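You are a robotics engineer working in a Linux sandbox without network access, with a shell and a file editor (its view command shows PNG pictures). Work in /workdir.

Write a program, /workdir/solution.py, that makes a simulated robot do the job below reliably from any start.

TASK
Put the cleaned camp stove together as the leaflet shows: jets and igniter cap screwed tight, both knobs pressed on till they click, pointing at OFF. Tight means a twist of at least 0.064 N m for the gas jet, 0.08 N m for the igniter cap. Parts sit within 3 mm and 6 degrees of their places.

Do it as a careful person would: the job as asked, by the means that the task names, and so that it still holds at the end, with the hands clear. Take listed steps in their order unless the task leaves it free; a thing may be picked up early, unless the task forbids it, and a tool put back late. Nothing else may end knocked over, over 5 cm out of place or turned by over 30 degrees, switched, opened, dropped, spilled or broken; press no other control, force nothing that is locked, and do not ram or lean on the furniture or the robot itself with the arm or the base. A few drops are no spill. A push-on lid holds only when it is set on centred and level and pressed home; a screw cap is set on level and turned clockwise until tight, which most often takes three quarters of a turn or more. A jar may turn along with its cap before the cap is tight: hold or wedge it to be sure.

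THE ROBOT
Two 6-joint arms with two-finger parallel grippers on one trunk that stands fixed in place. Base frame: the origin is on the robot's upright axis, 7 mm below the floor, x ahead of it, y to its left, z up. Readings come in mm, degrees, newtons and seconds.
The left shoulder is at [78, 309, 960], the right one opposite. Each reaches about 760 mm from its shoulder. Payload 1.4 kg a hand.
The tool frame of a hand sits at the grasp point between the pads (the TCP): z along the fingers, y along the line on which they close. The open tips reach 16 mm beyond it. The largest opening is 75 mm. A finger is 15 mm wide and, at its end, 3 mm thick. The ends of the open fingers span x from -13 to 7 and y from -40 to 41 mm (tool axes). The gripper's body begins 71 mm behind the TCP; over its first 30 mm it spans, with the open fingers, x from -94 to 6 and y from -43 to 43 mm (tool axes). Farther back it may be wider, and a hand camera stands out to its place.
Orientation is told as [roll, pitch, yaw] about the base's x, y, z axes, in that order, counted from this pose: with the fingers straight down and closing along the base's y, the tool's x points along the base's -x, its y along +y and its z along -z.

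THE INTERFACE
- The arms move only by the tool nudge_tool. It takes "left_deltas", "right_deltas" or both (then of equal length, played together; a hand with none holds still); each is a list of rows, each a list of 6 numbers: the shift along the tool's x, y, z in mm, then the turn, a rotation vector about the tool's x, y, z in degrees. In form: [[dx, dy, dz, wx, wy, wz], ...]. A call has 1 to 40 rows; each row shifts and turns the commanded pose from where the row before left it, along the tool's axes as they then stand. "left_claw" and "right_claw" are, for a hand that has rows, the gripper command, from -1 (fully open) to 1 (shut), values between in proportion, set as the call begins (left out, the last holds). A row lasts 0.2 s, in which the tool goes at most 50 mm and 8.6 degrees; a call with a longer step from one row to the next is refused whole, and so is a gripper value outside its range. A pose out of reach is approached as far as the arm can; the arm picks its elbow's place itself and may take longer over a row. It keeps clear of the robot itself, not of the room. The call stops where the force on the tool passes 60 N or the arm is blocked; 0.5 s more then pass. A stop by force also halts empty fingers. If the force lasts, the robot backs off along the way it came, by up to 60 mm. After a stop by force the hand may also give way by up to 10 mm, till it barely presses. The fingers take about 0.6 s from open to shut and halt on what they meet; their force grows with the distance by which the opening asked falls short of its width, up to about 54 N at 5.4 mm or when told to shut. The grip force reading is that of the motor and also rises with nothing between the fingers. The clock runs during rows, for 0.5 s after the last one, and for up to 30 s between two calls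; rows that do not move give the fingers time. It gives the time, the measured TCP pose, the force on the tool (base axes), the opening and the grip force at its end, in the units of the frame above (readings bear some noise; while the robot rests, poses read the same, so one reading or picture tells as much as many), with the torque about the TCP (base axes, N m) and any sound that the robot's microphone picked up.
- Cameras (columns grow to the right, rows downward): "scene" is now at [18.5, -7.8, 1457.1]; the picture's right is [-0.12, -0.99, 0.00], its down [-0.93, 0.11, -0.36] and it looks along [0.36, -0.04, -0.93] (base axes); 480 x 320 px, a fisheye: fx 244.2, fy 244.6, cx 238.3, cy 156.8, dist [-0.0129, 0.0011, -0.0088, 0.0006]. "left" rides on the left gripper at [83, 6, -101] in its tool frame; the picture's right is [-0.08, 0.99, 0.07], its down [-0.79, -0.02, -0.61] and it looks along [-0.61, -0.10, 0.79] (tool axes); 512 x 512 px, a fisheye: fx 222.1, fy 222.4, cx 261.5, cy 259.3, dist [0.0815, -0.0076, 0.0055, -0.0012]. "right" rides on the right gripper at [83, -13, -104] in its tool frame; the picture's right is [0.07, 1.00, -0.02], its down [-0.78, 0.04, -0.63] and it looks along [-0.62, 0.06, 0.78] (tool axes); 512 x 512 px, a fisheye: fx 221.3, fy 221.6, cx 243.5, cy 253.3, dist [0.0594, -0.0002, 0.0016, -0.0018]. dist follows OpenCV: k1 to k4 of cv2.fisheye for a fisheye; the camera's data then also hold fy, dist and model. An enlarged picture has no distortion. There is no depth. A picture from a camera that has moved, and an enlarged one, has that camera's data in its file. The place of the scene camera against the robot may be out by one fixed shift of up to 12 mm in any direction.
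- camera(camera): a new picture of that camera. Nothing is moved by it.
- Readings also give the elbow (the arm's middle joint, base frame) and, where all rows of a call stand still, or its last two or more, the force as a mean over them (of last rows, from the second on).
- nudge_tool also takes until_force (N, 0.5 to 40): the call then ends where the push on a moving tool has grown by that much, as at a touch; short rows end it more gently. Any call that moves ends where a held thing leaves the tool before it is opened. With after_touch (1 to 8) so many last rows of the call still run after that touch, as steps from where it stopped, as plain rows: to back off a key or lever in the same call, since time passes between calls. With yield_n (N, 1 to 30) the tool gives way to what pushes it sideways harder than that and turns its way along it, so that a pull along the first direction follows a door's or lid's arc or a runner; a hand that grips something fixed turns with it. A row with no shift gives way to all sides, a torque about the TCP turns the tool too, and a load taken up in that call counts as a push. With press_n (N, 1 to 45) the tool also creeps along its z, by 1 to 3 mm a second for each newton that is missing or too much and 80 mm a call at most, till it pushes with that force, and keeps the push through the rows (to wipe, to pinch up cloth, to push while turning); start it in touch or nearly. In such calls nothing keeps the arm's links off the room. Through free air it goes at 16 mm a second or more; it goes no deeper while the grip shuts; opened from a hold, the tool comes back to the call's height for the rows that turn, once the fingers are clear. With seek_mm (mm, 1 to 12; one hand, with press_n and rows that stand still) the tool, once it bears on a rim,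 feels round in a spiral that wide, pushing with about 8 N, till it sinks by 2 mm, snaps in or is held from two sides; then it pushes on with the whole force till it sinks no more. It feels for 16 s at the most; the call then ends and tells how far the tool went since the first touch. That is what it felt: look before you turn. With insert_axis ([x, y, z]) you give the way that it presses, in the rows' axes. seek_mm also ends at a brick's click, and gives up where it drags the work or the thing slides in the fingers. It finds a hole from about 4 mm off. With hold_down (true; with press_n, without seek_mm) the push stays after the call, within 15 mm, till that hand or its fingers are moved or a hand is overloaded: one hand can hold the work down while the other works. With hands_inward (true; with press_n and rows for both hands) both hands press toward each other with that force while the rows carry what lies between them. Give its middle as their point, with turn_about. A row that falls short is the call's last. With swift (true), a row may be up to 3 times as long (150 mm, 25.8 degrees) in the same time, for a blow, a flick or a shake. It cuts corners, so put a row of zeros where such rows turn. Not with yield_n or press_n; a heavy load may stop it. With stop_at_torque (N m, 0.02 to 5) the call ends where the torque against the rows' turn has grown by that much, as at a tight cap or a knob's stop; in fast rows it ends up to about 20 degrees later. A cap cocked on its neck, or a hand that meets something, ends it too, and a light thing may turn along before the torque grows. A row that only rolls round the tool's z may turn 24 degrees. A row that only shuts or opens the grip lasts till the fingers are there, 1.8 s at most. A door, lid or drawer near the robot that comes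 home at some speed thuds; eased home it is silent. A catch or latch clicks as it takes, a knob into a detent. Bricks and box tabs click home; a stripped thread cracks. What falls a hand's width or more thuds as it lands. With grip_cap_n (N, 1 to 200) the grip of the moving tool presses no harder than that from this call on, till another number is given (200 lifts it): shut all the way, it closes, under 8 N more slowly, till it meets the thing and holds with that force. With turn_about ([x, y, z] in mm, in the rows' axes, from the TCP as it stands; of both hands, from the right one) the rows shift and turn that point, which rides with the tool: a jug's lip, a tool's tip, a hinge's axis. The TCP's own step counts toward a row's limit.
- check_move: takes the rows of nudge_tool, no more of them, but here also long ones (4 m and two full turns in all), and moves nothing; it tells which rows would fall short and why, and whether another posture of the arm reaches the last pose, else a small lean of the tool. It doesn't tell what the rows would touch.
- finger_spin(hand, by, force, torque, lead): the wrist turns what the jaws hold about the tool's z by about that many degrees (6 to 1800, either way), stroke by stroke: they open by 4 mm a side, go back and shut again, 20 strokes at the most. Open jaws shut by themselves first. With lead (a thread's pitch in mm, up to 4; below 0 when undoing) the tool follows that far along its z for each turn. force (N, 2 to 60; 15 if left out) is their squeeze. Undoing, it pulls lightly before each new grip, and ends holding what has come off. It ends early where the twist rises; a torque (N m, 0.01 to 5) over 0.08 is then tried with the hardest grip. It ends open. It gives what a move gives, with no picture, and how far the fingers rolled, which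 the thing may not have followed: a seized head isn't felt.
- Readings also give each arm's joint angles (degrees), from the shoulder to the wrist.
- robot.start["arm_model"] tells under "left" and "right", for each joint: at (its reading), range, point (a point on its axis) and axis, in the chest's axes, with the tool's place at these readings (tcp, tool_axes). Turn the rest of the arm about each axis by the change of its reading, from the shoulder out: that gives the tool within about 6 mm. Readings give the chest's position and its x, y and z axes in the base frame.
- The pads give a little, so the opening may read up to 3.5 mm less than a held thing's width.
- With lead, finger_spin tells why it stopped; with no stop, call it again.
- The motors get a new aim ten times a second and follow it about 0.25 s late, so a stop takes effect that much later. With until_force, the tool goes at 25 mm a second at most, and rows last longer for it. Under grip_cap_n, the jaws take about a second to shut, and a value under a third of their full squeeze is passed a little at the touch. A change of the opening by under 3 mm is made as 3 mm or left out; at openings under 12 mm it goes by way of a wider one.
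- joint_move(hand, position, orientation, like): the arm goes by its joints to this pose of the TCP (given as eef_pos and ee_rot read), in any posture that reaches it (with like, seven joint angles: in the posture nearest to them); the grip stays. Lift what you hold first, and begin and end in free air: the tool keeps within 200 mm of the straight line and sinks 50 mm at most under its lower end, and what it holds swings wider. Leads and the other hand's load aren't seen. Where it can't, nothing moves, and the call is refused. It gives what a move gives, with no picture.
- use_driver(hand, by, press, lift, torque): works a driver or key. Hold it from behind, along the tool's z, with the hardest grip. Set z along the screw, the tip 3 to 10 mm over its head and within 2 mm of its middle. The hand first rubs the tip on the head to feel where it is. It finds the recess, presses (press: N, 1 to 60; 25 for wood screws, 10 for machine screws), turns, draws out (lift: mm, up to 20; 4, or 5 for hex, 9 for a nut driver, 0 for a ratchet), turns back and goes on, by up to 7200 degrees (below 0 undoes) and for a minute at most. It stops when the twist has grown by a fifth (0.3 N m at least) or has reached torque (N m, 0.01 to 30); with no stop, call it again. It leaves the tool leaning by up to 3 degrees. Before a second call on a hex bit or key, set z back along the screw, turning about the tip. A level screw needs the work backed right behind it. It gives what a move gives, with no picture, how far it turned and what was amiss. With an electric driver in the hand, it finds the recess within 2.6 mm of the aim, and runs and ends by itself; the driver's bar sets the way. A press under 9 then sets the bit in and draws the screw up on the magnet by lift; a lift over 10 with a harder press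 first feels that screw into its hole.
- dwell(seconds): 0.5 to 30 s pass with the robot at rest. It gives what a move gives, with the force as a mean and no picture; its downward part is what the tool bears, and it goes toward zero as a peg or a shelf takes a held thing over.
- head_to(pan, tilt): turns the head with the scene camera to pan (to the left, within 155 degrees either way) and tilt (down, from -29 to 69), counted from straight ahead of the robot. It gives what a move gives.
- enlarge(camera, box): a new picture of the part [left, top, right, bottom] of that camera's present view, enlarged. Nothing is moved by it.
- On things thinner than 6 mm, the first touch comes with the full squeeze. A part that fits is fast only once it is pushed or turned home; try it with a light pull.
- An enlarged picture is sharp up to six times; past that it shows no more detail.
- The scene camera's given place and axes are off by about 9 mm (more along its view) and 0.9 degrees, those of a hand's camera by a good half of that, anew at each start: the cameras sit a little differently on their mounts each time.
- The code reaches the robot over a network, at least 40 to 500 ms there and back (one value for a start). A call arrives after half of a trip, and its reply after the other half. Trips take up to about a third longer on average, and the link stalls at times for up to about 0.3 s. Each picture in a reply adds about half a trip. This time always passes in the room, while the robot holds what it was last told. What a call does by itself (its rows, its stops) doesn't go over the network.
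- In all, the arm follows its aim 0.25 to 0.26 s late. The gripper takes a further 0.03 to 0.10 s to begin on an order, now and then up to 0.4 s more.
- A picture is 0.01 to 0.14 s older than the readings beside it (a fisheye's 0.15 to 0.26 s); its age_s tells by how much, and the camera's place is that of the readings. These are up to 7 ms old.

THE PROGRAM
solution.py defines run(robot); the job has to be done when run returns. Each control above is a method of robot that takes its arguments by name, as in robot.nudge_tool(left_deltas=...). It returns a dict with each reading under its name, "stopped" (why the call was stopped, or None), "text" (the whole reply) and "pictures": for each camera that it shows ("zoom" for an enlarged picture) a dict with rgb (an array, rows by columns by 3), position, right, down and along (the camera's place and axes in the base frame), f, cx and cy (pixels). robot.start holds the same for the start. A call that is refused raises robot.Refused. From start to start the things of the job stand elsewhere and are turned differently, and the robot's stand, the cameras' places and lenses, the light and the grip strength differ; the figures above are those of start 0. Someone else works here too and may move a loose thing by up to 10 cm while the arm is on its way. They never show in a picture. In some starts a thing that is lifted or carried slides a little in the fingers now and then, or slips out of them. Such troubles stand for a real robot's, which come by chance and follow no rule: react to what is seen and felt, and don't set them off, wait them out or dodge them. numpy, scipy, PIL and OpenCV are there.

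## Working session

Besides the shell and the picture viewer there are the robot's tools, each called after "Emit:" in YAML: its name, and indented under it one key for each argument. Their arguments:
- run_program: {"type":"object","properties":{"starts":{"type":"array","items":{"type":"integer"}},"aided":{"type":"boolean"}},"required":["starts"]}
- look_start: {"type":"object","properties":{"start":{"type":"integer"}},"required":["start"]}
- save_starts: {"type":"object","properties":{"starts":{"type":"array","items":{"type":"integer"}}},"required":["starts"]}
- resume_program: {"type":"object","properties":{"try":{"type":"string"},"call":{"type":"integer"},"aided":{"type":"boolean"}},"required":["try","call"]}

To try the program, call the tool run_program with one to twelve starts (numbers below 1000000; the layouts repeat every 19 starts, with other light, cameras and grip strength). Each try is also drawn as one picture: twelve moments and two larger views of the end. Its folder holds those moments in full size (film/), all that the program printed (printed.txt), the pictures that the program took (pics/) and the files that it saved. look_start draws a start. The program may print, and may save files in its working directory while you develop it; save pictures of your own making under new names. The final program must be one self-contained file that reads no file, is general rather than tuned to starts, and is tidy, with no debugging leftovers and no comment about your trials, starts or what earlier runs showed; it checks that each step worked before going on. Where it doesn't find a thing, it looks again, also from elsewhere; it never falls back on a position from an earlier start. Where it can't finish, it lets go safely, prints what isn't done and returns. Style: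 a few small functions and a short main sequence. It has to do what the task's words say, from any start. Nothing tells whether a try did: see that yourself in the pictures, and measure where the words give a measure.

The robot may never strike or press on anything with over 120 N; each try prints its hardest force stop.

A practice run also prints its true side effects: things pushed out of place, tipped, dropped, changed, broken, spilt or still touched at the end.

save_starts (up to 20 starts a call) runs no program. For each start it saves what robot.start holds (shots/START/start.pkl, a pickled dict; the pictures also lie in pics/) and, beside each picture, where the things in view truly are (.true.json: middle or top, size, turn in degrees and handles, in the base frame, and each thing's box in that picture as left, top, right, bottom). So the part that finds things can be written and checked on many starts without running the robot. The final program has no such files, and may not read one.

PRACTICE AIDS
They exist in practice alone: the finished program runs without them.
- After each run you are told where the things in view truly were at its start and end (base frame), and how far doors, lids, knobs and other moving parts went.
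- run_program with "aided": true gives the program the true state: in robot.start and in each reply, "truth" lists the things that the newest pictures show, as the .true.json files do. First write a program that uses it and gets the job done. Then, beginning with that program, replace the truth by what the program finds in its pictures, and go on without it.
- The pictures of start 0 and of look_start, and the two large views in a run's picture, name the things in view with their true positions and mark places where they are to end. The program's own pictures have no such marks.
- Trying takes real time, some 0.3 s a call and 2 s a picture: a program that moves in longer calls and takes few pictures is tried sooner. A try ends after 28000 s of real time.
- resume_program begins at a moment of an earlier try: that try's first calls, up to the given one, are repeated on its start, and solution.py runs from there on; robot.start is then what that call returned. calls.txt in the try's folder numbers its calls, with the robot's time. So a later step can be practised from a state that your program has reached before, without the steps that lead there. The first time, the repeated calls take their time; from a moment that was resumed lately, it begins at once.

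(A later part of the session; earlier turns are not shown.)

```bash
cd /workdir && cat src/c_vision.py src/e_survey.py
```

```text
# ------------------------------------------------------------------ vision

class View:
    """A picture with its lens, its camera's pose and the things that block its sight."""

    def __init__(self, picture, pose, blockers=()):
        self.pose, self.blockers = pose, list(blockers)
        self.focal = np.float32([picture["f"], picture.get("fy", picture["f"])])
        self.centre = np.float32([picture["cx"], picture["cy"]])
        self.fisheye = picture.get("model") == "fisheye"
        self.warp = np.float32([*picture["dist"][::-1], 1]) if self.fisheye else None
        self.rgb = cv2.GaussianBlur(np.float32(picture["rgb"]), (0, 0), 0.6 if self.fisheye else 0.9)

    def lens(self, local):
        """The pixels of points in the camera's frame."""
        if not self.fisheye:
            return local[..., :2] / np.maximum(local[..., 2:], 1) * self.focal + self.centre
        off_axis = np.hypot(local[..., :1], local[..., 1:2]) + 1e-6
        angle = np.arctan2(off_axis, local[..., 2:])
        angle = np.where(angle < 1.08, angle * np.polyval(self.warp, angle ** 2), 9)
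        return local[..., :2] / off_axis * angle * self.focal + self.centre

    def project(self, points):
        return self.lens(apply(inv(self.pose), points))

    def covers(self, pixels):
        rows, columns = self.rgb.shape[:2]
        u, v = pixels[..., 0], pixels[..., 1]
        return (u > 3) & (v > 3) & (u < columns - 4) & (v < rows - 4)

    def blocked(self, points):
        hidden = np.zeros(len(points), bool)
        for shape, pose in self.blockers:
            ends = apply(inv(pose), np.r_[points, [at(self.pose)]])
            if shape.overlaps(ends):
                hidden |= shape.hides(ends[:-1], ends[-1])
        return hidden


def camera_pose(picture):
    pose = shift(*picture["position"])
    pose[:3, :3] = Rotation.from_matrix(np.c_[picture["right"], picture["down"], picture["along"]]).as_matrix()
    return pose


def lookup(image, pixels):
    return cv2.remap(image, np.float32(pixels), None, cv2.INTER_LINEAR, borderMode=cv2.BORDER_REPLICATE)


def straddle(view, shape, poses, margin, rim_only):
    """Pixels so far inside and outside the shape's edges, and whether the picture has them, for batches of poses."""
    middle = poses[len(poses) // 2]
    eye = apply(inv(middle), at(view.pose))
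    points, ways = shape.outline(eye)
    aside = margin * unit(np.cross(ways, points - eye))
    if rim_only:
        aside *= np.subtract(*(shape.hides(points + way, eye, np.inf) for way in (aside, -aside)), dtype=int)[:, None]
    chosen = np.flatnonzero(aside.any(axis=1))
    chosen = chosen[::1 + len(chosen) // 120]
    probes = np.float32(np.r_[(points + aside)[chosen], (points - aside)[chosen]])
    for batch in np.array_split(np.float32(inv(view.pose) @ poses), 1 + len(poses) // 2000):
        pixels = view.lens(probes @ batch[:, :3, :3].transpose(0, 2, 1) + batch[:, None, :3, 3])
        inside, outside = np.split(pixels, 2, axis=1)
        yield inside, outside, view.covers(inside) & view.covers(outside)


def contrast(view, shape, poses, margin):
    """For each pose, how well the picture shows the shape's tint inside its outline and not outside (-1 to 1)."""
    tint = np.log(view.rgb + 12) @ np.float32(shape.tint)
    return np.concatenate([(seen * np.tanh(lookup(tint, inside) - lookup(tint, outside))).mean(axis=1)
                           for inside, outside, seen in straddle(view, shape, poses, margin, True)])


def alignment(view, shape, poses, margin):
    """For each pose, how well the picture's edges run along the shape's (-1 to 1)."""
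    down, right = np.gradient(np.log(view.rgb + 12), axis=(0, 1))
    grain = ((right + 1j * down) ** 2).sum(axis=2)
    grain = np.float32(np.dstack([grain.real, grain.imag]) / (np.abs(grain)[..., None] + 0.001))
    grain = cv2.GaussianBlur(grain, (0, 0), margin / 4)
    return np.concatenate([(seen * (lookup(grain, (inside + outside) / 2) @ (1, 1j))
                            * (unit(inside - outside) @ (1, -1j)) ** 2).real.mean(axis=1)
                           for inside, outside, seen in straddle(view, shape, poses, margin, False)])


def sweep(view, shape, pose, reach, step, yaws=(0,), margin=None, count=1, allowed=None):
    """The likeliest poses of a shape within reach of a pose, on the level, as (score, pose)."""
    line = np.arange(-(reach // step), reach // step + 1) * step
    moves = np.array([(x, y, 0) for x in line for y in line])
    if allowed:
        moves = moves[allowed(at(pose) + moves)]
    found = []
    for yaw in yaws:
        poses = np.tile(about(at(pose), spin(yaw)) @ pose, (len(moves), 1, 1))
        poses[:, :3, 3] += moves
        scores = (contrast if shape.tint else alignment)(view, shape, poses, margin or step)
        for _ in range(count):
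            best = scores.argmax()
            found.append((scores[best], poses[best].copy()))
            scores[norm(moves - moves[best], axis=1) < 20] = -1
    kept = []
    for score, pose in sorted(found, key=lambda item: -item[0]):
        if all(norm(at(pose) - at(other)) >= 20 for _, other in kept):
            kept.append((score, pose))
    return kept[:count]


class Trace:
    """The picture's edges near a shape's outline, found along the outline's normals."""

    def __init__(self, view, shape, pose, blur):
        points, ways = shape.outline(apply(inv(pose), at(view.pose)))
        world, ways = apply(pose, points), ways @ pose[:3, :3].T
        aside = 0.6 * unit(np.cross(ways, world - at(view.pose)))
        seen = view.covers(view.project(world))
        seen[seen] = ~(view.blocked((world + aside)[seen]) | view.blocked((world - aside)[seen]))
        self.view, self.points, world = view, points[seen], world[seen]
        if not seen.any():
            return
        self.pixels = view.project(world)
        self.normals = unit(view.project(world + 0.05 * ways[seen]) - self.pixels)[:, ::-1] * (1, -1)
        per_mm = view.focal[0] / np.median(norm(world - at(view.pose), axis=1))
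        self.blur = max(blur * per_mm, 0.7 if view.fisheye else 1.0)
        self.offsets, self.strengths = self._peaks(int(3 * self.blur) + 3)

    def _peaks(self, reach):
        steps = np.arange(-reach, reach + 1)
        line = self.pixels[:, None] + steps[:, None] * self.normals[:, None]
        along = 1.2 * self.normals[:, None, ::-1] * (1, -1)
        colour = sum(lookup(self.view.rgb, line + k * along) for k in (-1, 0, 1)) / 3
        slope = norm(colour[:, 2:] - colour[:, :-2], axis=2)
        a, b, c = slope[:, :-2], slope[:, 1:-1], slope[:, 2:]
        strength = np.maximum((b > a) * (b >= c) * b / (colour[:, 2:-2].mean(axis=2) + 20) - 0.06, 0)
        offsets = steps[2:-2] + np.clip((a - c) / np.minimum(2 * (a - 2 * b + c), -1e-6), -0.5, 0.5)
        return offsets, strength / (strength + 0.3)

    def match(self, pose, pivot):
        """Each point's way to its edge in blur widths, the trust in it, and its rate with the pose."""
        world = apply(pose, self.points)
        pixels = self.view.project(world)
        gaps = (self.offsets - ((pixels - self.pixels) * self.normals).sum(axis=1, keepdims=True)) / self.blur
        shares = self.strengths * np.exp(-gaps ** 2 / 2)
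        total = shares.sum(axis=1) + 1e-9
        rate = np.stack([((self.view.project(world + 0.01 * axis) - pixels) * self.normals).sum(axis=1)
                         for axis in np.eye(3)], axis=1) / (0.01 * self.blur)
        rate[norm(rate, axis=1) > 1e3] = 0
        return (shares * gaps).sum(axis=1) / total, total / (total + 0.15), \
            np.c_[rate, np.radians(np.cross(world - pivot, rate))]


def fit(views, shape, pose, spread, blurs, pivot=None, start=None):
    """Settle a shape on the pictures' edges. Gives its pose and the share of its outline that was found.

    The pose is expected within the spread (shift, then turn about the pivot); blurs are the search widths in mm.
    """
    pivot = at(pose) if pivot is None else pivot
    stiffness = np.diag(4 / np.square(spread, dtype=float))
    change = np.zeros(6) if start is None else untwist(about(-pivot, start @ inv(pose)))
    for blur in blurs:
        traces = [Trace(view, shape, about(pivot, twist(change)) @ pose, blur) for view in views]
        traces = [trace for trace in traces if len(trace.points)]
        if not traces:
            return pose, 0.0
        for _ in range(5):
            matches = [trace.match(about(pivot, twist(change)) @ pose, pivot + change[:3]) for trace in traces]
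            gap, trust, rate = map(np.concatenate, zip(*matches))
            weighted = rate.T * trust
            change += 1.3 * np.linalg.solve(weighted @ rate + stiffness, weighted @ gap - stiffness @ change)
    return about(pivot, twist(change)) @ pose, trust.sum() / (len(trust) + 5)


def hunt(views, shape, pose, spread, blurs, pivot=None, tries=12):
    """The best of several fits that begin at random places within the spread."""
    pivot = at(pose) if pivot is None else pivot
    starts = [None] + [about(pivot, twist(0.8 * RANDOM.normal(size=6) * spread)) @ pose for _ in range(tries - 1)]
    return max((fit(views, shape, pose, spread, blurs, pivot, start) for start in starts), key=lambda item: item[1])
# ------------------------------------------------------------------ survey

BENCH = np.array([560.0, 0.0, 800.0])
GLANCES = [(0, 52), (20, 45), (-20, 60)]
PLAINEST_FIRST = ["igniter cap", "pan support", "flame ring", "burner cap", "gas knob", "burner head", "gas jet"]
LOOKS = [  # bearing beside the stove, distance short of it, height over it, yaw towards it, added lean
    (0, 110, 150, 0, 0), (14, 70, 120, -45, 0), (6, 40, 70, -25, 15), (0, 20, 50, 0, 10),
    (-6, 40, 70, 25, 15), (-14, 70, 120, 45, 0), (0, 190, 60, 0, 0),
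]


class Bench:
    """The robot's cameras and arms, and what it knows of the stove, the trays and the parts."""

    def __init__(self, robot):
        self.head, self.arms = Head(robot), [Arm(robot, "left"), Arm(robot, "right")]
        self.stove, self.leaflet, self.trays, self.parts = None, None, [], list_parts()
        self.level = BENCH[2]  # of the stove's top

    def placed(self, but=None):
        """The shapes and poses of the parts."""
        return [(part.shape, self.stove @ part.home if part.done else part.pose)
                for part in self.parts if part is not but and part.pose is not None]

    def things(self, but=None):
        return [(STOVE, self.stove), *((TRAY_WALLS, tray) for tray in self.trays), *self.placed(but)]

    def obstacles(self, but=None):
        return np.concatenate([apply(pose, shape.skin) for shape, pose in self.things(but)])

    def floor(self, points):
        """The height of the stove's top, of a tray's bottom or of the table, whichever is under each point."""
        over = [(np.abs(apply(inv(pose), points)[..., :2]) < half).all(axis=-1) for pose, half in
                [(self.stove @ shift(0, -31), (167, 106)), *((tray, (177, 127)) for tray in self.trays)]]
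        return at(self.stove)[2] + np.select(over, (0, TRAY_Z, TRAY_Z), TABLE_Z)

    def headroom(self, points):
        """How far the points stay in front of the leaflet's shelf, which overhangs the table."""
        return -apply(inv(self.leaflet), points)[:, 0].max()

    def nearer_arm(self, point):
        return min(self.arms, key=lambda arm: arm.span(point))

    def clear(self, but=None):
        for arm in self.arms:
            if arm is not but:
                arm.park()


def find_stove(bench):
    """The stove's pose by the scene camera, from its green control panel."""
    middle, guess = shift(0, -PANEL_Y), shift(*BENCH[:2], bench.level)
    spread = (15, 15, 15, 1, 1, 2) if bench.stove is None else (15, 15, 0.01, 0.01, 0.01, 2)
    for pan, tilt in GLANCES:
        bench.head.face(pan, tilt)
        overview = bench.head.close_view(BENCH, 420)
        for _, panel in sweep(overview, PANEL, guess @ middle, 330, 12, range(0, 180, 6), count=3):
            _, panel = sweep(overview, PANEL, panel, 16, 3, range(-6, 7))[0]
            view, fits = bench.head.close_view(apply(panel, (0, PANEL_Y, 0)), 250), []
            for pose in (panel, panel @ inv(middle) @ spin(180) @ middle):
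                view.blockers = [(part.shape, pose @ part.home) for part in bench.parts if part.done]
                fits.append(hunt([view], STOVE, pose, spread, (12, 8, 5, 3, 2, 1), tries=4))
            stove, score = max(fits, key=lambda item: item[1])
            log("stove", [round(s, 2) for _, s in fits])
            if score > 0.52:
                return stove
    raise Trouble("the stove is not in sight")


def find_oblong(head, shape, guess):
    """The pose of a tray or the leaflet, which stand about square to the robot, near a point."""
    view = head.close_view(guess + shape.skin.mean(axis=0), 310)
    _, pose = sweep(view, shape, shift(*guess), 100, 6, np.arange(-12, 12.1, 1.5), margin=9)[0]
    return levelled(hunt([view], shape, pose, (5, 5, 0.1, 0.1, 0.1, 2), (5, 3, 2), tries=6)[0])


def turned_to_arrow(view, knob):
    """The knob's pose with its arrow where the picture is brightest."""
    poses = [knob @ spin(yaw) for yaw in range(0, 360, 5)]
    shaft = np.linspace(ARROW[:2].mean(axis=0), ARROW[2], 8)[1:-2]
    return poses[lookup(view.rgb, [view.project(apply(pose, shaft)) for pose in poses]).sum(axis=(1, 2)).argmax()]


def spot(bench, view, part, around, reach):
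    """Where within reach of a pose, on its level and clear of the other parts, the part stands: (score, pose)."""
    coarse = range(0, 90, 5) if part.period == 90 else (0,)
    fine = {0: (0,), 90: range(-3, 4), 360: range(0, 360, 10)}[part.period]
    taken = np.concatenate([np.zeros((1, 3))] + [apply(pose, shape.skin) for shape, pose in bench.placed(but=part)])

    def vacant(points):
        return (KDTree(taken[:, :2]).query(points[:, :2])[0] > max(0.7 * part.radius, 10)) \
            & (np.abs(bench.floor(points) - points[:, 2]) < 8)

    found = []
    for _, pose in sweep(view, part.shape, around, reach, 4, coarse, margin=2.5, count=4, allowed=vacant):
        tinted, pose = sweep(view, part.shape, pose, 4, 1, fine, margin=2)[0]
        if part.kind == "gas knob":
            pose = turned_to_arrow(view, pose)
        pose, outlined = fit([view], part.shape, pose, (3, 3, 0.1, 0.1, 0.1, 5), (2, 1.2, 0.8))
        found.append((tinted + outlined, levelled(pose)))
    return max(found, key=lambda item: item[0])


def find_part(bench, part, tray_views):
    """Look for a part where it was, then on the trays, then on the stove and the table from several sides."""
    def places():
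        yield [(view, tray @ shift(0, 0, TRAY_Z - TABLE_Z), 172) for view, tray in zip(tray_views, bench.trays)]
        for pan, tilt in GLANCES:
            bench.head.face(pan, tilt)
            floors = [bench.stove, bench.stove @ shift(0, 0, TABLE_Z), *bench.trays]
            yield [(bench.head.close_view(at(floor), 280), floor, 230) for floor in floors]

    if part.pose is not None:
        last, home = levelled(part.pose), at(bench.stove @ part.home)
        last[2, 3] = home[2] if norm(at(last) - home) < 20 else bench.floor(at(last))
        view = bench.head.close_view(at(last), 150)
        view.blockers = bench.things(but=part)
        pose, score = hunt([view], part.shape, last, (3, 3, 0.1, 0.1, 0.1, 5), (3, 2, 1.2, 0.8), tries=5)
        log("again", part.name, round(score, 2), error(part, pose))
        if score > 0.55:
            return levelled(pose)
    for group in places():
        score, pose = max((spot(bench, view, part, floor, reach) for view, floor, reach in group),
                          key=lambda item: item[0])
        log("spot", part.name, round(score, 2), error(part, pose))
        if score > 1.12:
            return pose
    raise Trouble(f"the {part.name} is not in sight")


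def survey(bench):
    """Find the stove, the trays and the loose parts by the scene camera."""
    bench.clear()
    stove = find_stove(bench)
    if bench.stove is None:
        upright = twist([0, 0, 0, *np.degrees(np.cross(stove[:3, 2], UP))])
        bench.head.correction = about(at(bench.head.eye()), upright)
        stove = bench.head.correction @ stove
        bench.level = at(stove)[2]
        log(anchor(stove))
    bench.stove = levelled(stove)
    _, y, z = apply(stove, (0, -20, 0))
    bench.leaflet = find_oblong(bench.head, LEAFLET, (BENCH[0] + 190, y, z + LEAFLET_Z))
    bench.trays = [find_oblong(bench.head, TRAY, (BENCH[0], y + aside, z + TABLE_Z)) for aside in (310, -310)]
    tray_views = [bench.head.close_view(at(tray), 240) for tray in bench.trays]
    for part in sorted(bench.parts, key=lambda part: (PLAINEST_FIRST.index(part.kind), -part.radius)):
        if not part.done:
            part.pose = find_part(bench, part, tray_views)


def sort_twins(bench):
    """Of two equal parts, give each the place that is handier for the arm on its side."""
    def stretch(parts, poses):
        return max(bench.nearer_arm(at(pose)).span(at(bench.stove @ part.home)) for part, pose in zip(parts, poses))

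    for kind in ("gas jet", "pan support", "gas knob"):
        a, b = (part for part in bench.parts if part.kind == kind)
        a.pose, b.pose = min([(a.pose, b.pose), (b.pose, a.pose)], key=lambda poses: stretch((a, b), poses))


# ------------------------------------------------------------- calibration

def adjust(arm, sightings, stove):
    """Set the joint offsets, camera tilt and base pose that best explain how the arm saw the stove."""
    def misfit(x):
        arm.offsets, arm.mount = x[:6], twist([0, 0, 0, *x[6:9]]) @ arm.seen_mount
        arm.base = about(arm.pivots[0], twist(x[9:]))
        gaps = [untwist(inv(arm.forward(read + arm.offsets) @ arm.mount) @ stove @ inv(seen))
                for read, seen in sightings]
        return np.r_[np.ravel(gaps / np.repeat((0.8, 0.15), 3)), x / np.repeat((3, 3, 0.4, 14, 0.4), 3)]

    misfit(least_squares(misfit, np.zeros(15), loss="soft_l1", f_scale=2).x)


def lookout(arm, middle, aside, short, height, yaw, more_lean):
    """A pose within reach from which the hand camera has the stove's middle in front of the fingers."""
    heading = arm.heading(middle) + aside
    for span in np.arange(arm.span(middle) - short, 200, -15):
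        point = apply(shift(*arm.pivots[0, :2]) @ spin(heading), (span, 0, middle[2] + height))
        lean = bearing((height + 110, norm((middle - point)[:2]) + 100)) - 33 + more_lean
        pose = hand_pose(point, heading + yaw, min(lean, 40))
        if arm.solve(pose, margin=20)[1] < 1:
            break
    return pose


def mount_by_fingers(views, told_mount, opening):
    """The camera's pose on the tool, from where the fingers are in its pictures."""
    fingers, line = hand_shape(opening), np.arange(-15, 15.1, 1.5)
    for view in views:
        view.pose, view.blockers = told_mount, []
    poses = np.array([shift(*move) for move in product(line, repeat=3)])
    start = poses[sum(contrast(view, fingers, poses, 1.5) for view in views).argmax()]
    pose, _ = fit(views, fingers, np.eye(4), (4, 4, 4, 0.1, 0.1, 0.1), (2, 1, 0.5, 0.2), at(told_mount), start)
    return inv(pose) @ told_mount


def calibrate(arm, stove):
    """Learn the arm's errors from views of the stove, and its camera's place from its fingers."""
    sightings, views = [], []
    for look in LOOKS:
        arm.move(lookout(arm, apply(stove, (0, -30, 0)), *look), opening=75, rest=1)
        views.append(arm.wide_view())
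        eye = views[-1].pose
        seen, score = hunt(views[-1:], STOVE, stove, (14, 14, 14, 3, 3, 3), (12, 8, 5, 3, 2, 1, 0.5), at(eye),
                           tries=4 if len(sightings) > 1 else 16)
        if score > 0.53:
            sightings.append((arm.read, inv(eye) @ seen))
            adjust(arm, sightings, stove)
    if len(sightings) < 4:
        raise Trouble(f"the {arm.name} hand's camera does not make out the stove")
    arm.seen_mount = mount_by_fingers(views, arm.told_mount, arm.opening)
    adjust(arm, sightings, stove)
    arm.park()
```

```bash
cd /workdir && cat dev/x_dev.py dev/x_a.py dev/x_c.py; for f in S T L R; do echo "--- $f"; cat dev/$f; done; ls; ls runs 2>/dev/null | tail -12
```

```text
# ---- development harness
import pickle,sys,os,time,json
np.set_printoptions(precision=2,suppress=True,linewidth=200)
LOGF=open('log.txt','w'); os.makedirs('dbg',exist_ok=True)
def log(*a): print(f'[{DEV.n} t{DEV.t:.0f}]',*a,file=LOGF,flush=True)
class DEV: n=0; t=0; k=0; truth={}; robot=None; depth=0; frame=np.eye(4); sc=[]
class Spy:
    def __init__(s,robot): s.r=robot; s.start=robot.start; s.Refused=robot.Refused; DEV.robot=s
    def __getattr__(s,name):
        f=getattr(s.r,name)
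        def g(**kw):
            try: r=f(**kw)
            except s.Refused as e: log('REFUSED',name,str(e)[:300]); raise
            DEV.n+=1; DEV.t=r.get('time_s',DEV.t)
            if r.get('truth'): DEV.truth=r['truth']
            if name not in('camera','enlarge'):
                extra=[l for l in r['text'].split('\n') if l and not l.startswith(('time_s','left_','right_','chest','head pan','left joints','right joints','stops so far'))]
                if extra: log('  TEXT',name,' / '.join(extra)[:400])
            return r
        return g
def true_pose(t):
    n=t['name']; P=shift(t['centre'][0],t['centre'][1],t['foot_top_z'][0])@spin(t['yaw'])
    if n=='camp stove': return P@shift(0,18.3,50)
    if 'head' in n: return P@shift(-3.5,-3.5,0)
    return P
def truth(name,near=None):
    c=[t for t in DEV.truth if t['name'].endswith(name)]
    return true_pose(min(c,key=lambda t:0 if near is None else norm(at(true_pose(t))-near))) if c else None
def draw(view,items,col=(255,0,255)):
    img=np.uint8(np.clip(view.rgb,0,255))[...,::-1].copy()
    for shape,pose in items:
        p,w=shape.outline(apply(inv(pose),at(view.pose))); P=apply(pose,p); W=w@pose[:3,:3].T
        ok=view.covers(view.project(P))&~view.blocked(P); P,W=P[ok],W[ok]
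        uv=view.project(P); t=unit(view.project(P+.05*W)-uv)*1.0
        for u,d in zip(uv,t): cv2.line(img,tuple(np.round((u-d)*16).astype(int)),tuple(np.round((u+d)*16).astype(int)),col,1,cv2.LINE_AA,4)
    return img
def spied(f):
    def g(views,shape,pose,*a,**k):
        DEV.depth+=1
        try: P,sc=f(views,shape,pose,*a,**k)
        finally: DEV.depth-=1
        if not DEV.depth:
            DEV.k+=1; DEV.sc.append(sc); who=sys._getframe(1).f_code.co_name
            log(f'  fit#{DEV.k}',who,f'{sc:.2f}',untwist(about(-at(pose),P@inv(pose))))
            for i,v in enumerate(views):
                im=draw(v,[(shape,P)]); cv2.putText(im,f'{DEV.k} c{DEV.n} {who} {sc:.2f}',(4,16),0,.55,(0,255,255),2); cv2.imwrite(f'dbg/{DEV.k:04d}_{i}.jpg',im)
        return P,sc
    return g
fit=spied(fit); hunt=spied(hunt)
def plain(o): return {k:v for k,v in vars(o).items() if isinstance(v,(np.ndarray,float,int,bool,dict)) or v is None}
def dump(objs,**extra): pickle.dump(([plain(o) for o in objs],extra),open(f'state_{DEV.n}.pkl','wb')); log('STATE',DEV.n)
def restore(objs,path):
    d,extra=pickle.load(open(path,'rb')); DEV.n=int(path.split('_')[-1][:-4])
    for o,x in zip(objs,d): vars(o).update(x)
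    return extra
def error(part,pose):
    pose=DEV.frame@pose; T=truth(part.kind,at(pose))
    if T is None: return None
    e=np.r_[at(pose)-at(T),wrap(yaw_of(pose)-yaw_of(T),part.period) if part.period else 0,tilt_of(pose)]
    return e.round(1)
def save(bench,**extra): dump(bench.arms+[bench.head],stove=bench.stove,trays=bench.trays,leaflet=bench.leaflet,level=bench.level,frame=DEV.frame,parts=[(p.pose,p.done,p.arm and bench.arms.index(p.arm)) for p in bench.parts],**extra)
def load(robot,run,n):
    path=f'/workdir/runs/{run}'; robot.start=pickle.load(open(path+'/start.pkl','rb')); pickle.dump(robot.start,open('start.pkl','wb'))
    b=Bench(robot); x=restore(b.arms+[b.head],f'{path}/state_{n}.pkl'); b.stove=x['stove']; b.trays=x['trays']; b.leaflet=x.get('leaflet'); b.level=x.get('level',at(b.trays[0])[2]+50); DEV.frame=x.get('frame',np.eye(4))
    for p,(pose,d,a) in zip(b.parts,x['parts']): p.pose=pose; p.done=d; p.arm=None if a is None else b.arms[a]
    return b,x
def anchor(stove):
    T=truth('camp stove')
    if T is not None: DEV.frame=T@inv(stove); return 'ANCHOR',untwist(inv(stove)@T)
def quiet(f):
    def g(*a,**k):
        DEV.depth+=1
        try: return f(*a,**k)
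        finally: DEV.depth-=1
    return g
spot=quiet(spot)
def rel(b,p,turn=np.eye(4)):
    T=truth(p.kind,at(p.pose)); S=truth('camp stove')
    g=untwist(inv(b.stove@p.home)@p.pose@inv(turn))
    return f'gap {g.round(1)} true {untwist(inv(S@p.home)@T).round(1)[[0,1,2,5]] if T is not None and S is not None else None} sc {np.array(DEV.sc[-2:])}'
def ft(a): return f"F {a.reading('force')} M {a.reading('moment')} lag {(a.sent-a.read).round(2)} open {a.opening} ff {a.reading('finger_force')}"
_run=run
def run(robot):
    pickle.dump(robot.start,open('start.pkl','wb')); _run(Spy(robot))
def run(robot):
    robot=Spy(robot); b,x=load(robot,'033_start10',583); b.level=802.2; survey(b)
    assemble(b); return_stove(b,np.array([624,-41,805.]))
--- S
#!/bin/bash
# S run-prefix : short summary of runs
for d in /workdir/runs/$1*; do echo == $(basename $d); grep "TROUBLE\|TEXT\|PULL\|PUSH\|snap at\|REFUSED" $d/log.txt | grep -v "heard: snap$" | sed 's/  */ /g; s/\[ /[/g; s/ \]/]/g; s/; the commanded pose is now the measured one//; s/ gap .*true/ true/; s/ F \[.*//; s/ sc .*//' | cut -c1-170
grep LEFT $d/log.txt | sed 's/  */ /g; s/\[ /[/g; s/ \]/]/g; s/.*LEFT \(.\)[a-z]* \([a-z]* \)\?\([a-z]*\) gap.*true \(.*\) sc.*/\1\3\4/' | tr '\n' ' '; echo; echo "hovers $(grep -c hover $d/log.txt) stopovers $(grep -c STOPOVER $d/log.txt)"; done
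--- T
#!/usr/bin/env python3
import re,glob,sys
for f in sorted(glob.glob(f'/workdir/runs/{sys.argv[1]}*/log.txt')):
    s=f.split('/')[-2]+' '
    for l in open(f):
        m=re.search(r'(lowered|tight|LEFT).*true \[(.*?)\]',l)
        if m:
            y=float(m[2].split()[-1])
            if m[1]=='lowered': y0=y
            elif m[1]=='LEFT' and ('jet' in l or 'igniter' in l): s+=f'{(y-y0+180)%360-180:.0f} '
    print(s)
--- L
#!/bin/bash
# log of newest run (or given)
d=${1:+runs/$1}; d=${d:-$(ls -d runs/* | tail -1)}; grep -v 'fit#' $d/log.txt | cut -c1-260; cat $d/printed.txt | tail -8
--- R
#!/bin/bash
# R run from to : log lines between calls
awk -F'[][ ]' -v a=$2 -v b=$3 '$2>=a && $2<=b' runs/$1/log.txt | sed 's/  */ /g; s/\[ /[/g; s/ \]/]/g' | cut -c1-${4:-200}
__pycache__
dev
pics
runs
shots
solution.py
src
start0
035_start34
035_start38
036_start20
036_start23
036_start25
036_start27
036_start31
036_start32
036_start33
036_start34
036_start35
036_start38
```

```bash
cd /workdir && dev/R 036_start34 640 720 230 | grep -v "fit#"
```

```text
[640 t1208] stage [-0. -0. -0.] [-1.8 -2.09 -3.84]
[644 t1212] seen small gas knob [18.7 2. -8. 1.4 0.4] to go [0.22 -2.45 -5.13]
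[646 t1214] seen small gas knob [18.8 1.5 -8.1 1.5 0.4] to go [0.15 -0.72 -3.45]
[648 t1217] seen small gas knob [18.8 1.7 -8.3 1.7 0.2] to go [-0.54 -0.8 -1.1]
[651 t1221] held 33.1 [18.8 3.6 -5.9 0.2 0.8] rose [-0.18 4.02 32.74]
[652 t1222] stage [0. 0. 0.] [-0.74 -3.77 -0.62]
[653 t1227] stage [0.04 -0.02 0.01] [-3.51 -3.31 -3.59]
[655 t1227] hover gap [-2.7 -7.3 27.1 0.8 -0.2 0.9] true [-2.7 -7.3 27. -0.] sc [0.64 0.72]
[658 t1231] lowered gap [-7.8 0.3 12.4 -0.5 1. -0.] true [-7. 0.5 12. -0.] sc [0.67 0.71] F [4. -1.2 2.9] M [-0.03 0.01 -0.01] lag [1. -1.24 5.98 -0.75 0.19 -0.06] open 33.1 ff 52.2
[661 t1237] hover gap [-1.1 -5.3 21.3 -0.3 -0.7 0.4] true [-0.8 -5.2 20. -0.] sc [0.65 0.7]
[664 t1241] lowered gap [0.6 -0.3 6.7 0. 1.1 0.3] true [1. -0.2 6. -0.] sc [0.66 0.69] F [4.5 -0.6 0.6] M [0.01 -0.03 -0.02] lag [0.78 0.1 2.87 1.09 -0.23 0.05] open 33.1 ff 52.4
[667 t1244] hover gap [-1. -2.9 23.4 0.1 -0.4 0.8] true [-0.9 -2.2 23. 1.] sc [0.64 0.71]
[670 t1248] lowered gap [0.4 -0.3 2.8 0.4 0.7 0.2] true [1. -0.2 2. -0.] sc [0.66 0.68] F [3.4 -1.6 0.4] M [-0.02 0.01 0.] lag [0.81 0.55 2.88 1.56 0.4 -0.28] open 33.1 ff 51.9
[676 t1258] on top [-7.26 -4.6 -11.8]
[677 t1260] on top [-3.6 -3.74 0.26]
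[678 t1262] on top [-0.83 0.71 0.28]
[679 t1264] press 12 [-2.59 -0.04 -7.63] [-3.9 2.1 10.5]
[680 t1265] press 18 [-3.43 0.4 -11.57] [0.5 -0.3 18.4]
[681 t1267] press 24 [-4.68 0.93 -15.03] [-3.3 1.3 22.2]
[682 t1268] press 30 [-4.99 1.23 -22.39] [-3.7 1.8 25.6]
[683 t1270] TEXT nudge_tool heard: snap
[683 t1270] press 36 [-2.9 0.19 -23.52] [-11.5 6.8 33.]
[683 t1270] snap at 36 F [-11.5 6.8 33.] M [0. -0.06 0.04] lag [0.72 12.69 9.82 4.18 0.17 -0.3] open 0.0 ff 26.6
[687 t1274] LEFT small gas knob gap [0.2 -0.5 0.7 -0.2 0.2 -9.9] true [0. -0.2 0. -12.] sc [0.6 0.69]
[687 t1274] TROUBLE the small gas knob sits badly
[694 t1284] stove [np.float64(0.28), np.float64(0.65)]
[700 t1284] again small gas knob 0.75 [1.1 0.3 -0. 0.5 0.]
[701 t1284] again large gas knob 0.7 [0.9 -1.8 -0.3 -0.9 0.]
[701 t1284] STATE 701
[701 t1284] PLAN small gas knob left 15.0 15.0 [633. 14. 826. 0. -40. -33.] HOME [632. 13. 826. 0. -40. -21.]
[702 t1301] stage [0. 0. 0.] [4.07 0.49 -2.1]
[703 t1304] TEXT nudge_tool left hand out of reach, approached as far as the arm can: row 15 (row 15: the arm is stretched; short by 7.0 mm and 1.0 degrees)
[704 t1305] TROUBLE a pose was out of reach
[711 t1314] stove [np.float64(0.31), np.float64(0.65)]
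[717 t1314] again small gas knob 0.74 [1. 0.3 0. 0.3 0.]
[718 t1314] again large gas knob 0.7 [0.9 -1.7 -0.3 -0.8 0.]
[718 t1314] STATE 718
[718 t1314] PLAN small gas knob left 15.0 15.0 [633. 14. 826. 0. -40. -33.] HOME [632. 13. 826. -0. -40. -21.]
[719 t1332] stage [-0. -0. -0.] [3.82 -2.71 0.64]
[720 t1337] stage [0.01 -0. 0.] [1.75 2.48 4.2]
```

```bash
cd /workdir && dev/R 036_start27 490 520 230 | grep -v "fit#"; echo ======; dev/R 036_start32 535 566 230 | grep -v "fit#"; echo =====;  dev/R 036_start35 480 562 230 | grep -v "fit#"
```

```text
[490 t917] held 32.4 [1.9 -0.1 1.3 0.4 0.8] rose [-1.63 -0.11 24.79]
[491 t919] stage [0. 0. 0.] [0.46 -0.61 8.15]
[492 t922] stage [-0. -0. -0.] [0.74 -0.52 2.96]
[494 t922] hover gap [-2.2 1.3 24.6 0.5 -0.5 -0.1] true [-2.3 0.4 24. 0.] sc [0.63 0.72]
[495 t925] TEXT nudge_tool heard: snap
[497 t925] lowered gap [0. -0.6 1.1 -0.6 0.1 0.3] true [-0.3 0.2 0. 0.] sc [0.6 0.7] F [0.2 1.6 4.8] M [-0.11 -0.27 0.] lag [-0.08 1.49 -0.01 1.42 0.18 0.1] open 32.4 ff 58.9
[503 t939] on top [-0.85 -0.99 -0.22]
[504 t940] press 12 [0.13 0.67 -1.88] [1.1 0.1 15.9]
[505 t942] press 18 [-0.28 0.26 -2.77] [0.7 -0.6 20.2]
[506 t943] press 24 [-2.09 -0.98 -4.79] [-1. -0.8 26.6]
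[507 t945] press 30 [-3.55 -1.14 -9.87] [1.6 -0.6 30.9]
[508 t946] press 36 [-3.64 -2.16 -10.67] [0.5 0.2 37.4]
[509 t947] press 42 [-4.26 -1.86 -11.3] [-2.1 -1.9 40.2]
[510 t949] press 48 [-4.36 -2.37 -12.23] [-2.9 -0.9 46.4]
[511 t950] press 54 [-4.87 -2.48 -12.94] [-1.1 -0.5 53.]
[512 t952] TEXT nudge_tool stopped in row 4 (right hand): the arm was blocked (hand on something outside); the commanded pose is now the measured one
[515 t956] TROUBLE stopped in row 4 (right hand): the arm was blocked (hand on something outside); the commanded pose is now the measured one
======
[535 t993] held 32.7 [-1.6 -0.4 2.5 0.6 0.6] rose [-2.22 3.08 29.02]
[536 t994] stage [0. -0. 0.] [1.41 -0.78 0.89]
[537 t999] stage [-0. -0. -0.] [0.36 -2.97 -3.28]
[539 t999] hover gap [-3. 1.5 27.7 0.3 1.1 0.1] true [-2.9 1.9 27. -0.] sc [0.62 0.75]
[540 t1003] TEXT nudge_tool heard: snap
[542 t1003] lowered gap [-0.2 -0.9 1.1 -0.4 -0.1 -0.5] true [0. 0.8 0. -1.] sc [0.64 0.74] F [-2.5 -2.6 2.1] M [0.34 -0.1 0.01] lag [0.07 1.47 1.17 0.27 0.46 -0.09] open 32.7 ff 53.9
[548 t1013] on top [-1.44 -1.5 -1.53]
[549 t1015] on top [-0.44 -1.06 0.05]
[550 t1017] press 12 [-0.47 0.71 -3.12] [3. 2.2 13.4]
[551 t1018] press 18 [-1.28 0.39 -4.31] [-1.6 -1. 17.9]
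[552 t1020] press 24 [-3.67 0.01 -7.02] [-0.6 0.2 22.4]
[553 t1021] press 30 [-5.18 -1.47 -11.84] [0.8 1.1 26.9]
[554 t1023] press 36 [-6.88 -1.33 -13.62] [-0.9 -1. 33.9]
[555 t1024] press 42 [-7.59 -1.06 -14.71] [1.7 0.3 39.3]
[556 t1026] press 48 [-8.09 -1.38 -16.09] [-0.4 -0.4 42.9]
[557 t1027] press 54 [-8.89 -1.31 -17.17] [-0.3 -1.1 48.9]
[558 t1029] TEXT nudge_tool stopped in row 4 (right hand): the arm was blocked (hand on something outside); the commanded pose is now the measured one
[561 t1033] TROUBLE stopped in row 4 (right hand): the arm was blocked (hand on something outside); the commanded pose is now the measured one
=====
[480 t839] stage [0. 0. 0.] [5.34 0.9 -1.15]
[481 t843] stage [-0. -0. -0.] [1.99 -0.21 -6.16]
[483 t843] hover gap [2.3 -0.8 33.7 0.5 -0.3 -1.] true [1.6 -0.9 34. -1.] sc [0.65 0.74]
[484 t847] TEXT nudge_tool heard: snap
[486 t847] lowered gap [-0.2 -0.6 0.9 -0.1 -0.1 -0.1] true [-0.3 0.2 0. 0.] sc [0.63 0.72] F [-0.4 -1.3 2.7] M [0.08 0.03 0.02] lag [-0.1 2.62 -0.2 0.77 -0.32 -0.41] open 32.2 ff 55.0
[492 t856] on top [1.4 -0.42 -4.87]
[493 t858] on top [-0.22 0.53 -0.53]
[494 t859] press 12 [-1.24 -0.81 -4.] [-1.9 -0.4 12.1]
[495 t861] press 18 [-1.25 -1.32 -5.18] [1.3 1.7 18.]
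[496 t862] press 24 [-2.17 -1.95 -7.01] [-1.7 -1. 21.3]
[497 t864] press 30 [-4.23 -3.05 -12.48] [1.1 0.6 27.5]
[498 t865] press 36 [-6.06 -3.63 -15.5] [-1.8 -0.4 31.1]
[499 t866] press 42 [-6.09 -3.83 -17.18] [-1. -0.9 37.]
[500 t868] press 48 [-6.71 -3.85 -18.71] [-2.4 -0.6 42.2]
[501 t869] press 54 [-6.75 -3.45 -20.33] [-1.5 -1.2 49.7]
[502 t870] press 60 [-7.55 -3.01 -21.29] [1.2 1.2 53.1]
[504 t874] TROUBLE the large gas knob does not click
[511 t882] stove [np.float64(0.33), np.float64(0.65)]
[517 t882] again small gas knob 0.7 [1.4 0.5 -0.3 0.2 0.]
[518 t882] again large gas knob 0.78 [0.7 -0. 0. -0.5 0.]
[518 t882] STATE 518
[518 t882] PLAN large gas knob right 2.0 2.0 [473. -40. 834. -0. -15. 15.] HOME [469. -40. 834. 0. -15. 15.]
[519 t889] stage [0. -0. 0.] [2.77 0.77 -2.93]
[520 t894] stage [-0. -0. -0.] [1.89 -1.15 -4.58]
[524 t898] seen large gas knob [-2.4 1.4 0.4 -0.4 0.4] to go [-0.01 0.39 -7.26]
[526 t900] seen large gas knob [-2.7 1.5 0.3 -0.4 0.3] to go [-0.45 -0.41 -3.18]
[528 t902] seen large gas knob [-2.5 1.2 0.4 -0.4 0.3] to go [0.08 -0.14 -2.15]
[530 t906] TEXT nudge_tool heard: pop
[531 t906] held 32.2 [-1.5 1.3 0.9 0.1 1.4] rose [-0.9 -0.24 37.68]
[532 t907] stage [0. 0. 0.] [2.98 0.11 -5.88]
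[533 t909] stage [-0. -0. -0.] [0.98 0.11 -8.55]
[535 t909] hover gap [-0.3 -2.8 33.8 0.6 0.5 0.] true [-0.6 -2.7 34. 0.] sc [0.67 0.74]
[536 t913] TEXT nudge_tool heard: snap
[538 t913] lowered gap [-0.2 -0.6 0.9 -0.2 0. -0.1] true [-0.3 0.2 0. 0.] sc [0.65 0.72] F [1.2 1.6 4.3] M [-0.26 -0.04 0.12] lag [-0.32 2.47 0.6 0.01 0.22 -0.08] open 32.2 ff 55.6
[544 t922] on top [0.87 0.22 -3.47]
[545 t924] on top [-0.02 -0.79 -2.87]
[546 t926] press 12 [-2.05 0.26 -3.95] [-3.6 -0.8 11.5]
[547 t927] press 18 [-2.47 0.43 -5.53] [-2.7 -1.2 17.4]
[548 t928] press 24 [-2.89 -1.37 -7.17] [-1.4 -1. 21.8]
[549 t930] press 30 [-5.04 -3.17 -11.55] [-0.3 0.2 26.4]
[550 t931] press 36 [-6.27 -3.14 -15.49] [0.3 -0.2 31.7]
[551 t933] press 42 [-6.69 -3.57 -16.98] [0.4 -0.6 35.]
[552 t934] press 48 [-6.91 -3.58 -18.36] [1.9 1.4 44.1]
[553 t936] press 54 [-7.63 -3.03 -19.83] [2.4 0.8 48.8]
[554 t937] TEXT nudge_tool stopped in row 4 (right hand): the arm was blocked (hand on something outside); the commanded pose is now the measured one
[557 t942] TROUBLE stopped in row 4 (right hand): the arm was blocked (hand on something outside); the commanded pose is now the measured one
```

```bash
cd /workdir && grep -h "twist" runs/036_start34/log.txt runs/036_start20/log.txt runs/036_start27/log.txt | sed 's/  */ /g; s/\[ /[/g; s/ \]/]/g; s/ F .*open/ open/' | cut -c1-150; echo; grep -h "LEFT.*knob" runs/03[3-6]*/log.txt | sed 's/  */ /g; s/\[ /[/g; s/ \]/]/g; s/.*gap//; s/ sc.*//' | awk '{print $6, $NF}' | tr '\n' ';'; echo; grep -h "snap at" runs/03[3-6]*/log.txt | awk '{print $5}' | tr '\n' ' '
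```

```text
[175 t323] twist [0.06 0.06 -0.01 0.04 0.07 0.06 0.07 0.05] 0.05 open 21.8 ff 0.1
[185 t338] twist [0.12 0.15 0.13 0.09 0.04 0.11 0.09 0.09] 0.102 open 12.9 ff 26.1
[203 t365] twist [0.14 0.18 0.24 0.15 0.19 0.17 0.09 0.12] 0.161 open 12.5 ff 51.9
[266 t494] twist [0.01 0.02 0.01 0.03 0.04 0.04 0.07 0.07] 0.038 open 21.8 ff 0.2
[276 t512] twist [0.03 0.05 0.03 0.09 0.07 0.11 0.1 0.18] 0.084 open 12.9 ff 25.9
[286 t530] twist [0.19 0.14 0.15 0.22 0.08 0.09 0.17 0.19] 0.154 open 12.5 ff 51.7
[594 t1113] twist [0.03 0.01 0.07 0.01 0.03 0.05 0.11 0.06] 0.049 open 33.5 ff 0.1
[604 t1131] twist [0.04 -0. 0.04 0. 0.02 0.05 0.13 0.24] 0.066 open 24.6 ff 26.0
[614 t1148] twist [0.35 0.42 0.38 0.5 0.46 0.42 0.51 0.36] 0.425 open 24.6 ff 51.7
[87 t200] twist [0.03 0.01 0.03 0.04 0.07 0.02 0.07 0.07] 0.043 open 21.9 ff 0.1
[97 t220] twist [0.12 0.12 0.12 0.07 0.09 0.11 0.1 0.13] 0.107 open 12.8 ff 27.9
[107 t238] twist [0.07 0.21 0.12 0.2 0.13 0.08 0.18 0.19] 0.146 open 12.6 ff 50.2
[152 t357] twist [-0.01 0.02 0.04 0.03 0.08 0.01 -0. 0.03] 0.025 open 21.8 ff 0.1
[168 t390] twist [0.15 0.18 0.2 0.11 0.23 0.13 0.18 0.17] 0.169 open 12.6 ff 49.9
[399 t828] twist [0.06 0.03 0.02 -0.01 -0.01 0.03 0.1 0.09] 0.04 open 33.8 ff 0.0
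[560 t1142] twist [0.05 0.03 0.02 0.03 0.05 0.07 0. 0.04] 0.037 open 33.8 ff 0.1
[570 t1163] twist [0.2 0.2 0.32 0.21 0.31 0.28 0.14 0.18] 0.229 open 24.8 ff 26.3
[97 t203] twist [0.07 0.03 0.03 0.03 0.04 0.1 0.02 0.06] 0.047 open 21.8 ff 0.1
[107 t220] twist [0.15 0.1 0.07 0.15 0.08 0.17 0.18 0.15] 0.131 open 12.7 ff 27.0
[117 t236] twist [0.4 0.19 0.31 0.28 0.21 0.22 0.24 0.28] 0.267 open 12.5 ff 59.0
[166 t346] twist [0.05 0.05 0.05 0.03 0.04 0.1 0.06 -0.01] 0.047 open 22.1 ff 0.0
[176 t364] twist [0.09 0.15 0.09 0.12 0.18 0.09 0.11 0.15] 0.122 open 13.0 ff 25.2
[186 t381] twist [0.15 0.28 0.3 0.24 0.32 0.22 0.29 0.05] 0.23 open 12.8 ff 59.0
[450 t839] twist [0.03 0.05 0.02 0.03 0.07 0.01 0.05 0.02] 0.035 open 34.0 ff 0.1
[460 t858] twist [0.34 0.39 0.34 0.33 0.43 0.32 0.34 0.33] 0.354 open 24.9 ff 28.2

-0.4] 0.];1.2] 1.];0.8] 0.];1.] 0.];0.2] 0.];-0.6] -0.];-0.8] -0.];1.] 1.];-0.7] -1.];-0.2] -0.];-0.1] -0.];2.] 3.];-0.6] -1.];0.1] 1.];-0.3] -0.];1.1] 1.];0.] 0.];0.4] 0.];-0.5] 0.];-0.5] -1.];-1.9] -2.];-0.5] -1.];-1.] -1.];-9.9] -12.];-8.8] -12.];-8.8] -12.];-9.4] -12.];-0.1] 0.];-1.3] -2.];-0.9] 0.];-0.1] 0.];
36 36 12 12 36 18 12 30 36 18 18 30 36 42 36 24 30 18 12 24 24 36 18 42 36 
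```

```bash
cd /workdir && grep -n "left the tool" runs/036_start20/log.txt | head -3 | cut -c1-250; dev/R 036_start20 470 560 210 | grep -v "fit#" | head -50
```

```text
89:[157 t369]   TEXT nudge_tool stopped in row 6 (right hand): the held thing left the tool; the commanded pose is now the measured one
308:[407 t844]   TEXT nudge_tool stopped in row 6 (left hand): the held thing left the tool; the commanded pose is now the measured one
309:[418 t865]   TEXT nudge_tool stopped in row 4 (left hand): the held thing left the tool; the commanded pose is now the measured one
[473 t969] TEXT nudge_tool stopped in row 5 (left hand): the held thing left the tool; the commanded pose is now the measured one
[484 t989] TEXT nudge_tool stopped in row 5 (left hand): the held thing left the tool; the commanded pose is now the measured one
[485 t990] TROUBLE the igniter cap does not get tight
[492 t1000] stove [np.float64(0.37), np.float64(0.67)]
[498 t1000] again igniter cap 0.76 [-0.2 1.1 0. 0. 0.]
[499 t1000] again small gas knob 0.73 [1.4 0.3 -0.3 1.7 0.]
[500 t1000] again large gas knob 0.74 [-1.9 -0.3 -0.3 -0.3 0.]
[500 t1000] STATE 500
[500 t1000] PLAN igniter cap right 1.2 1.2 [409. -123. 839. 0. 0. -7.] HOME [409. -123. 839. 0. 0. 13.]
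[501 t1011] stage [0. 0. 0.] [0.73 -1.87 1.03]
[502 t1015] stage [-0. -0. -0.] [-1.87 -3.89 -1.06]
[506 t1019] seen igniter cap [-2.3 3. 0.5 0. 0.1] to go [-2.73 -3.31 -1.07]
[508 t1022] seen igniter cap [-1.5 1.2 0.6 0. 0.1] to go [-2. -2.72 -1.59]
[510 t1024] seen igniter cap [-1.4 1. 0.5 0. 0.1] to go [0.4 -0.87 1.33]
[512 t1029] TEXT nudge_tool stopped in row 5 (right hand): the held thing left the tool; the commanded pose is now the measured one
[513 t1030] TROUBLE stopped in row 5 (right hand): the held thing left the tool; the commanded pose is now the measured one
[520 t1038] stove [np.float64(0.37), np.float64(0.67)]
[526 t1038] again igniter cap 0.76 [-0.5 0.8 0. 0. 0.]
[527 t1038] again small gas knob 0.73 [1.4 0.3 -0.3 0.5 0.]
[528 t1038] again large gas knob 0.74 [-1.5 -0.1 -0.3 -0.2 0.]
[528 t1038] STATE 528
[528 t1038] PLAN igniter cap right 1.2 1.2 [409. -123. 839. 0. 0. -5.] HOME [409. -123. 839. 0. 0. 13.]
[529 t1050] stage [0. -0. 0.] [0.21 -0.4 1.44]
[530 t1054] stage [-0. -0. -0.] [-0.5 -0.89 -0.38]
[534 t1058] seen igniter cap [-2.3 3. 0.5 0. 0.1] to go [-1.22 0.19 -1.16]
[537 t1062] held 24.6 [-2.5 1.7 2.9 0. 1.3] rose [1.2 -1.06 6.82]
[538 t1066] stroke 20 [408.18 -122.47 839.05 0. -0. 123.31] [408.46 -122.99 839.05 -0. -0. -66.69]
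[542 t1085] TEXT nudge_tool stopped in row 22 (right hand): the held thing left the tool; the commanded pose is now the measured one
[560 t1142] twist [0.05 0.03 0.02 0.03 0.05 0.07 0. 0.04] 0.037 F [1.9 1.1 0.3] M [-0.05 0.05 0.04] lag [-0.19 -0.76 0.21 -0.24 -0.11 0.46] open 33.8 ff 0.1
```

```bash
cd /workdir && dev/R 036_start20 378 430 250 | grep -v "fit#" | head -30; sed -n '398,409p' runs/036_start20/calls.txt | cut -c1-330; grep -h "left the tool" runs/036_start{25,32,34,35}/log.txt | cut -c1-100
```

```text
[399 t828] twist [0.06 0.03 0.02 -0.01 -0.01 0.03 0.1 0.09] 0.04 F [-4. 3. -1.3] M [0.02 -0.06 0.05] lag [0.06 1.73 -1.01 0.56 -0.99 -0.53] open 33.8 ff 0.0
[407 t844] TEXT nudge_tool stopped in row 6 (left hand): the held thing left the tool; the commanded pose is now the measured one
[418 t865] TEXT nudge_tool stopped in row 4 (left hand): the held thing left the tool; the commanded pose is now the measured one
[429 t886] TEXT nudge_tool stopped in row 4 (left hand): the held thing left the tool; the commanded pose is now the measured one
398 825.5 s nudge_tool
399 827.5 s nudge_tool
400 830.3 s nudge_tool
401 832.1 s nudge_tool
402 833.7 s nudge_tool
403 836.2 s nudge_tool
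404 838.2 s nudge_tool
405 840.2 s nudge_tool
406 841.9 s nudge_tool
407 844.4 s nudge_tool
408 845.4 s joint_move
409 847.8 s nudge_tool
[196 t402]   TEXT nudge_tool stopped in row 3 (right hand): the held thing left the tool; the comman
[464 t871]   TEXT nudge_tool stopped in row 6 (left hand): the held thing left the tool; the command
[471 t883]   TEXT nudge_tool stopped in row 6 (left hand): the held thing left the tool; the command
[192 t349]   TEXT nudge_tool stopped in row 3 (right hand): the held thing left the tool; the comman
[64 t116]   TEXT nudge_tool stopped in row 4 (right hand): the held thing left the tool; the command
[69 t128]   TEXT nudge_tool stopped in row 1 (right hand): the held thing left the tool; the command
[90 t178]   TEXT nudge_tool stopped in row 4 (right hand): the held thing left the tool; the command
[173 t339]   TEXT nudge_tool stopped in row 9 (left hand): the held thing left the tool; the command
```

```bash
cd /workdir && for s in 23 38 34; do echo == $s; grep "PULL\|PUSH\|shove\|body\|ANCHOR" runs/036_start$s/log.txt | sed 's/  */ /g; s/\[ /[/g; s/ \]/]/g; s/ M \[[^F]*/ /g' | cut -c1-200; done
```

```text
== 23
[7 t6] ('ANCHOR', array([1.04, -12.1 , -7.28, 0. , 0. , -0.57]))
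[42 t79] PULL left [454.34 119.82 824.28 0. 0. -90.] [-34. 0. 0.]
[49 t91] shove 4 [-10.06 -1.12 2.53] F [9.6 -0.9 -0.6] 
[50 t93] shove 4.7 [-20.33 -2.19 2.36] F [10. -2.1 -0.9] 
[51 t94] shove 5.5 [-32.42 -2.59 2.31] F [6.6 -0.1 -2.1] 
[52 t96] shove 5.9 [-45.01 -3.29 2.45] F [8.8 -1.9 -2.1] 
[642 t1065] PUSH left [299.39 155.04 792.4 -0. -35. -21.73] [43.49 1. 0.]
[644 t1074] TEXT nudge_tool left hand out of reach, approached as far as the arm can: row 13 (row 13: the arm would meet the robot's body; short by 20.0 mm and 0.0 degrees)
== 38
[7 t5] ('ANCHOR', array([-8.42, -12.54, -7.4 , 0. , 0. , -0.09]))
[42 t92] PULL right [490.7 -37.86 831.83 0. -20. 40.] [-58. 0. 0.]
[49 t106] shove 4 [-6.07 1.08 1.76] F [8.2 0.6 -2.6] 
[50 t108] shove 5.3 [-16.81 1.53 1.88] F [8. 0.7 -2.] 
[51 t110] shove 6.0 [-29.55 0.93 1.99] F [8.9 1.2 -2.6] 
[52 t112] shove 6.3 [-43.6 0.83 2.21] F [8.2 0.8 -2.6] 
[53 t114] shove 6.5 [-58.56 1.11 2.44] F [7.2 0.9 -0.8] 
[618 t1328] PUSH left [322.69 -11.99 798.16 0. -40. -39.78] [54.82 -3.24 0.]
[621 t1343] PUSH right [359.03 -163.63 798.52 0. -35. 14.57] [54.82 -3.24 0.]
[626 t1354] shove 4 [0.09 0.74 -2.81 11.98 -2.27 0.37] F [-9.4 2.3 4.9] F [-9.7 -0.9 7.5] 
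[628 t1358] shove 5.3 [12.6 -3.81 1.01 20.4 -2.69 1.5] F [-6.8 2.6 4.1] F [-10.3 -1.9 6.1] 
[630 t1362] shove 6.0 [24.32 -5.82 2.4 38.44 -3.21 2.9] F [-8.4 2.6 4.1] F [-5.1 0. 2.4] 
[632 t1365] shove 6.0 [36.51 -7.52 4.66 51.98 -2.86 5.56] F [-10.3 3.4 6.8] F [-9. -1.4 5.8] 
[634 t1369] shove 6.3 [48.93 -9.84 5.64 66.53 -3.62 6.63] F [-7.3 1.9 3.9] F [-8.8 -2.1 6.1] 
== 34
[8 t7] ('ANCHOR', array([-4.23, 1.96, -12.43, 0. , -0. , -1.01]))
[43 t85] PULL right [523.97 -100.56 822.89 -0. -25. 30.] [-58. 0. 0.]
[50 t100] shove 4 [-2.54 0.6 1.15] F [10.9 -0.5 -3.] 
[51 t102] shove 5.9 [-3.47 0.47 1.12] F [10.6 -0.9 -7.1] 
[52 t103] shove 8.0 [-4.49 0.45 1.37] F [14.4 -1.3 -6.9] 
[53 t105] shove 10.1 [-10.49 1.48 1.28] F [11. -2.3 -7.] 
[54 t107] shove 11.4 [-21.4 2.01 1.11] F [12.6 0.8 -6.1] 
[55 t108] shove 12.0 [-33.55 2.31 0.96] F [14.4 0.5 -6.6] 
[56 t110] shove 12.5 [-48.91 3.19 0.86] F [14.1 -0.1 -5.8] 
[57 t112] shove 12.4 [-63.29 3.24 0.42] F [14.9 -0.4 -7.4] 
```

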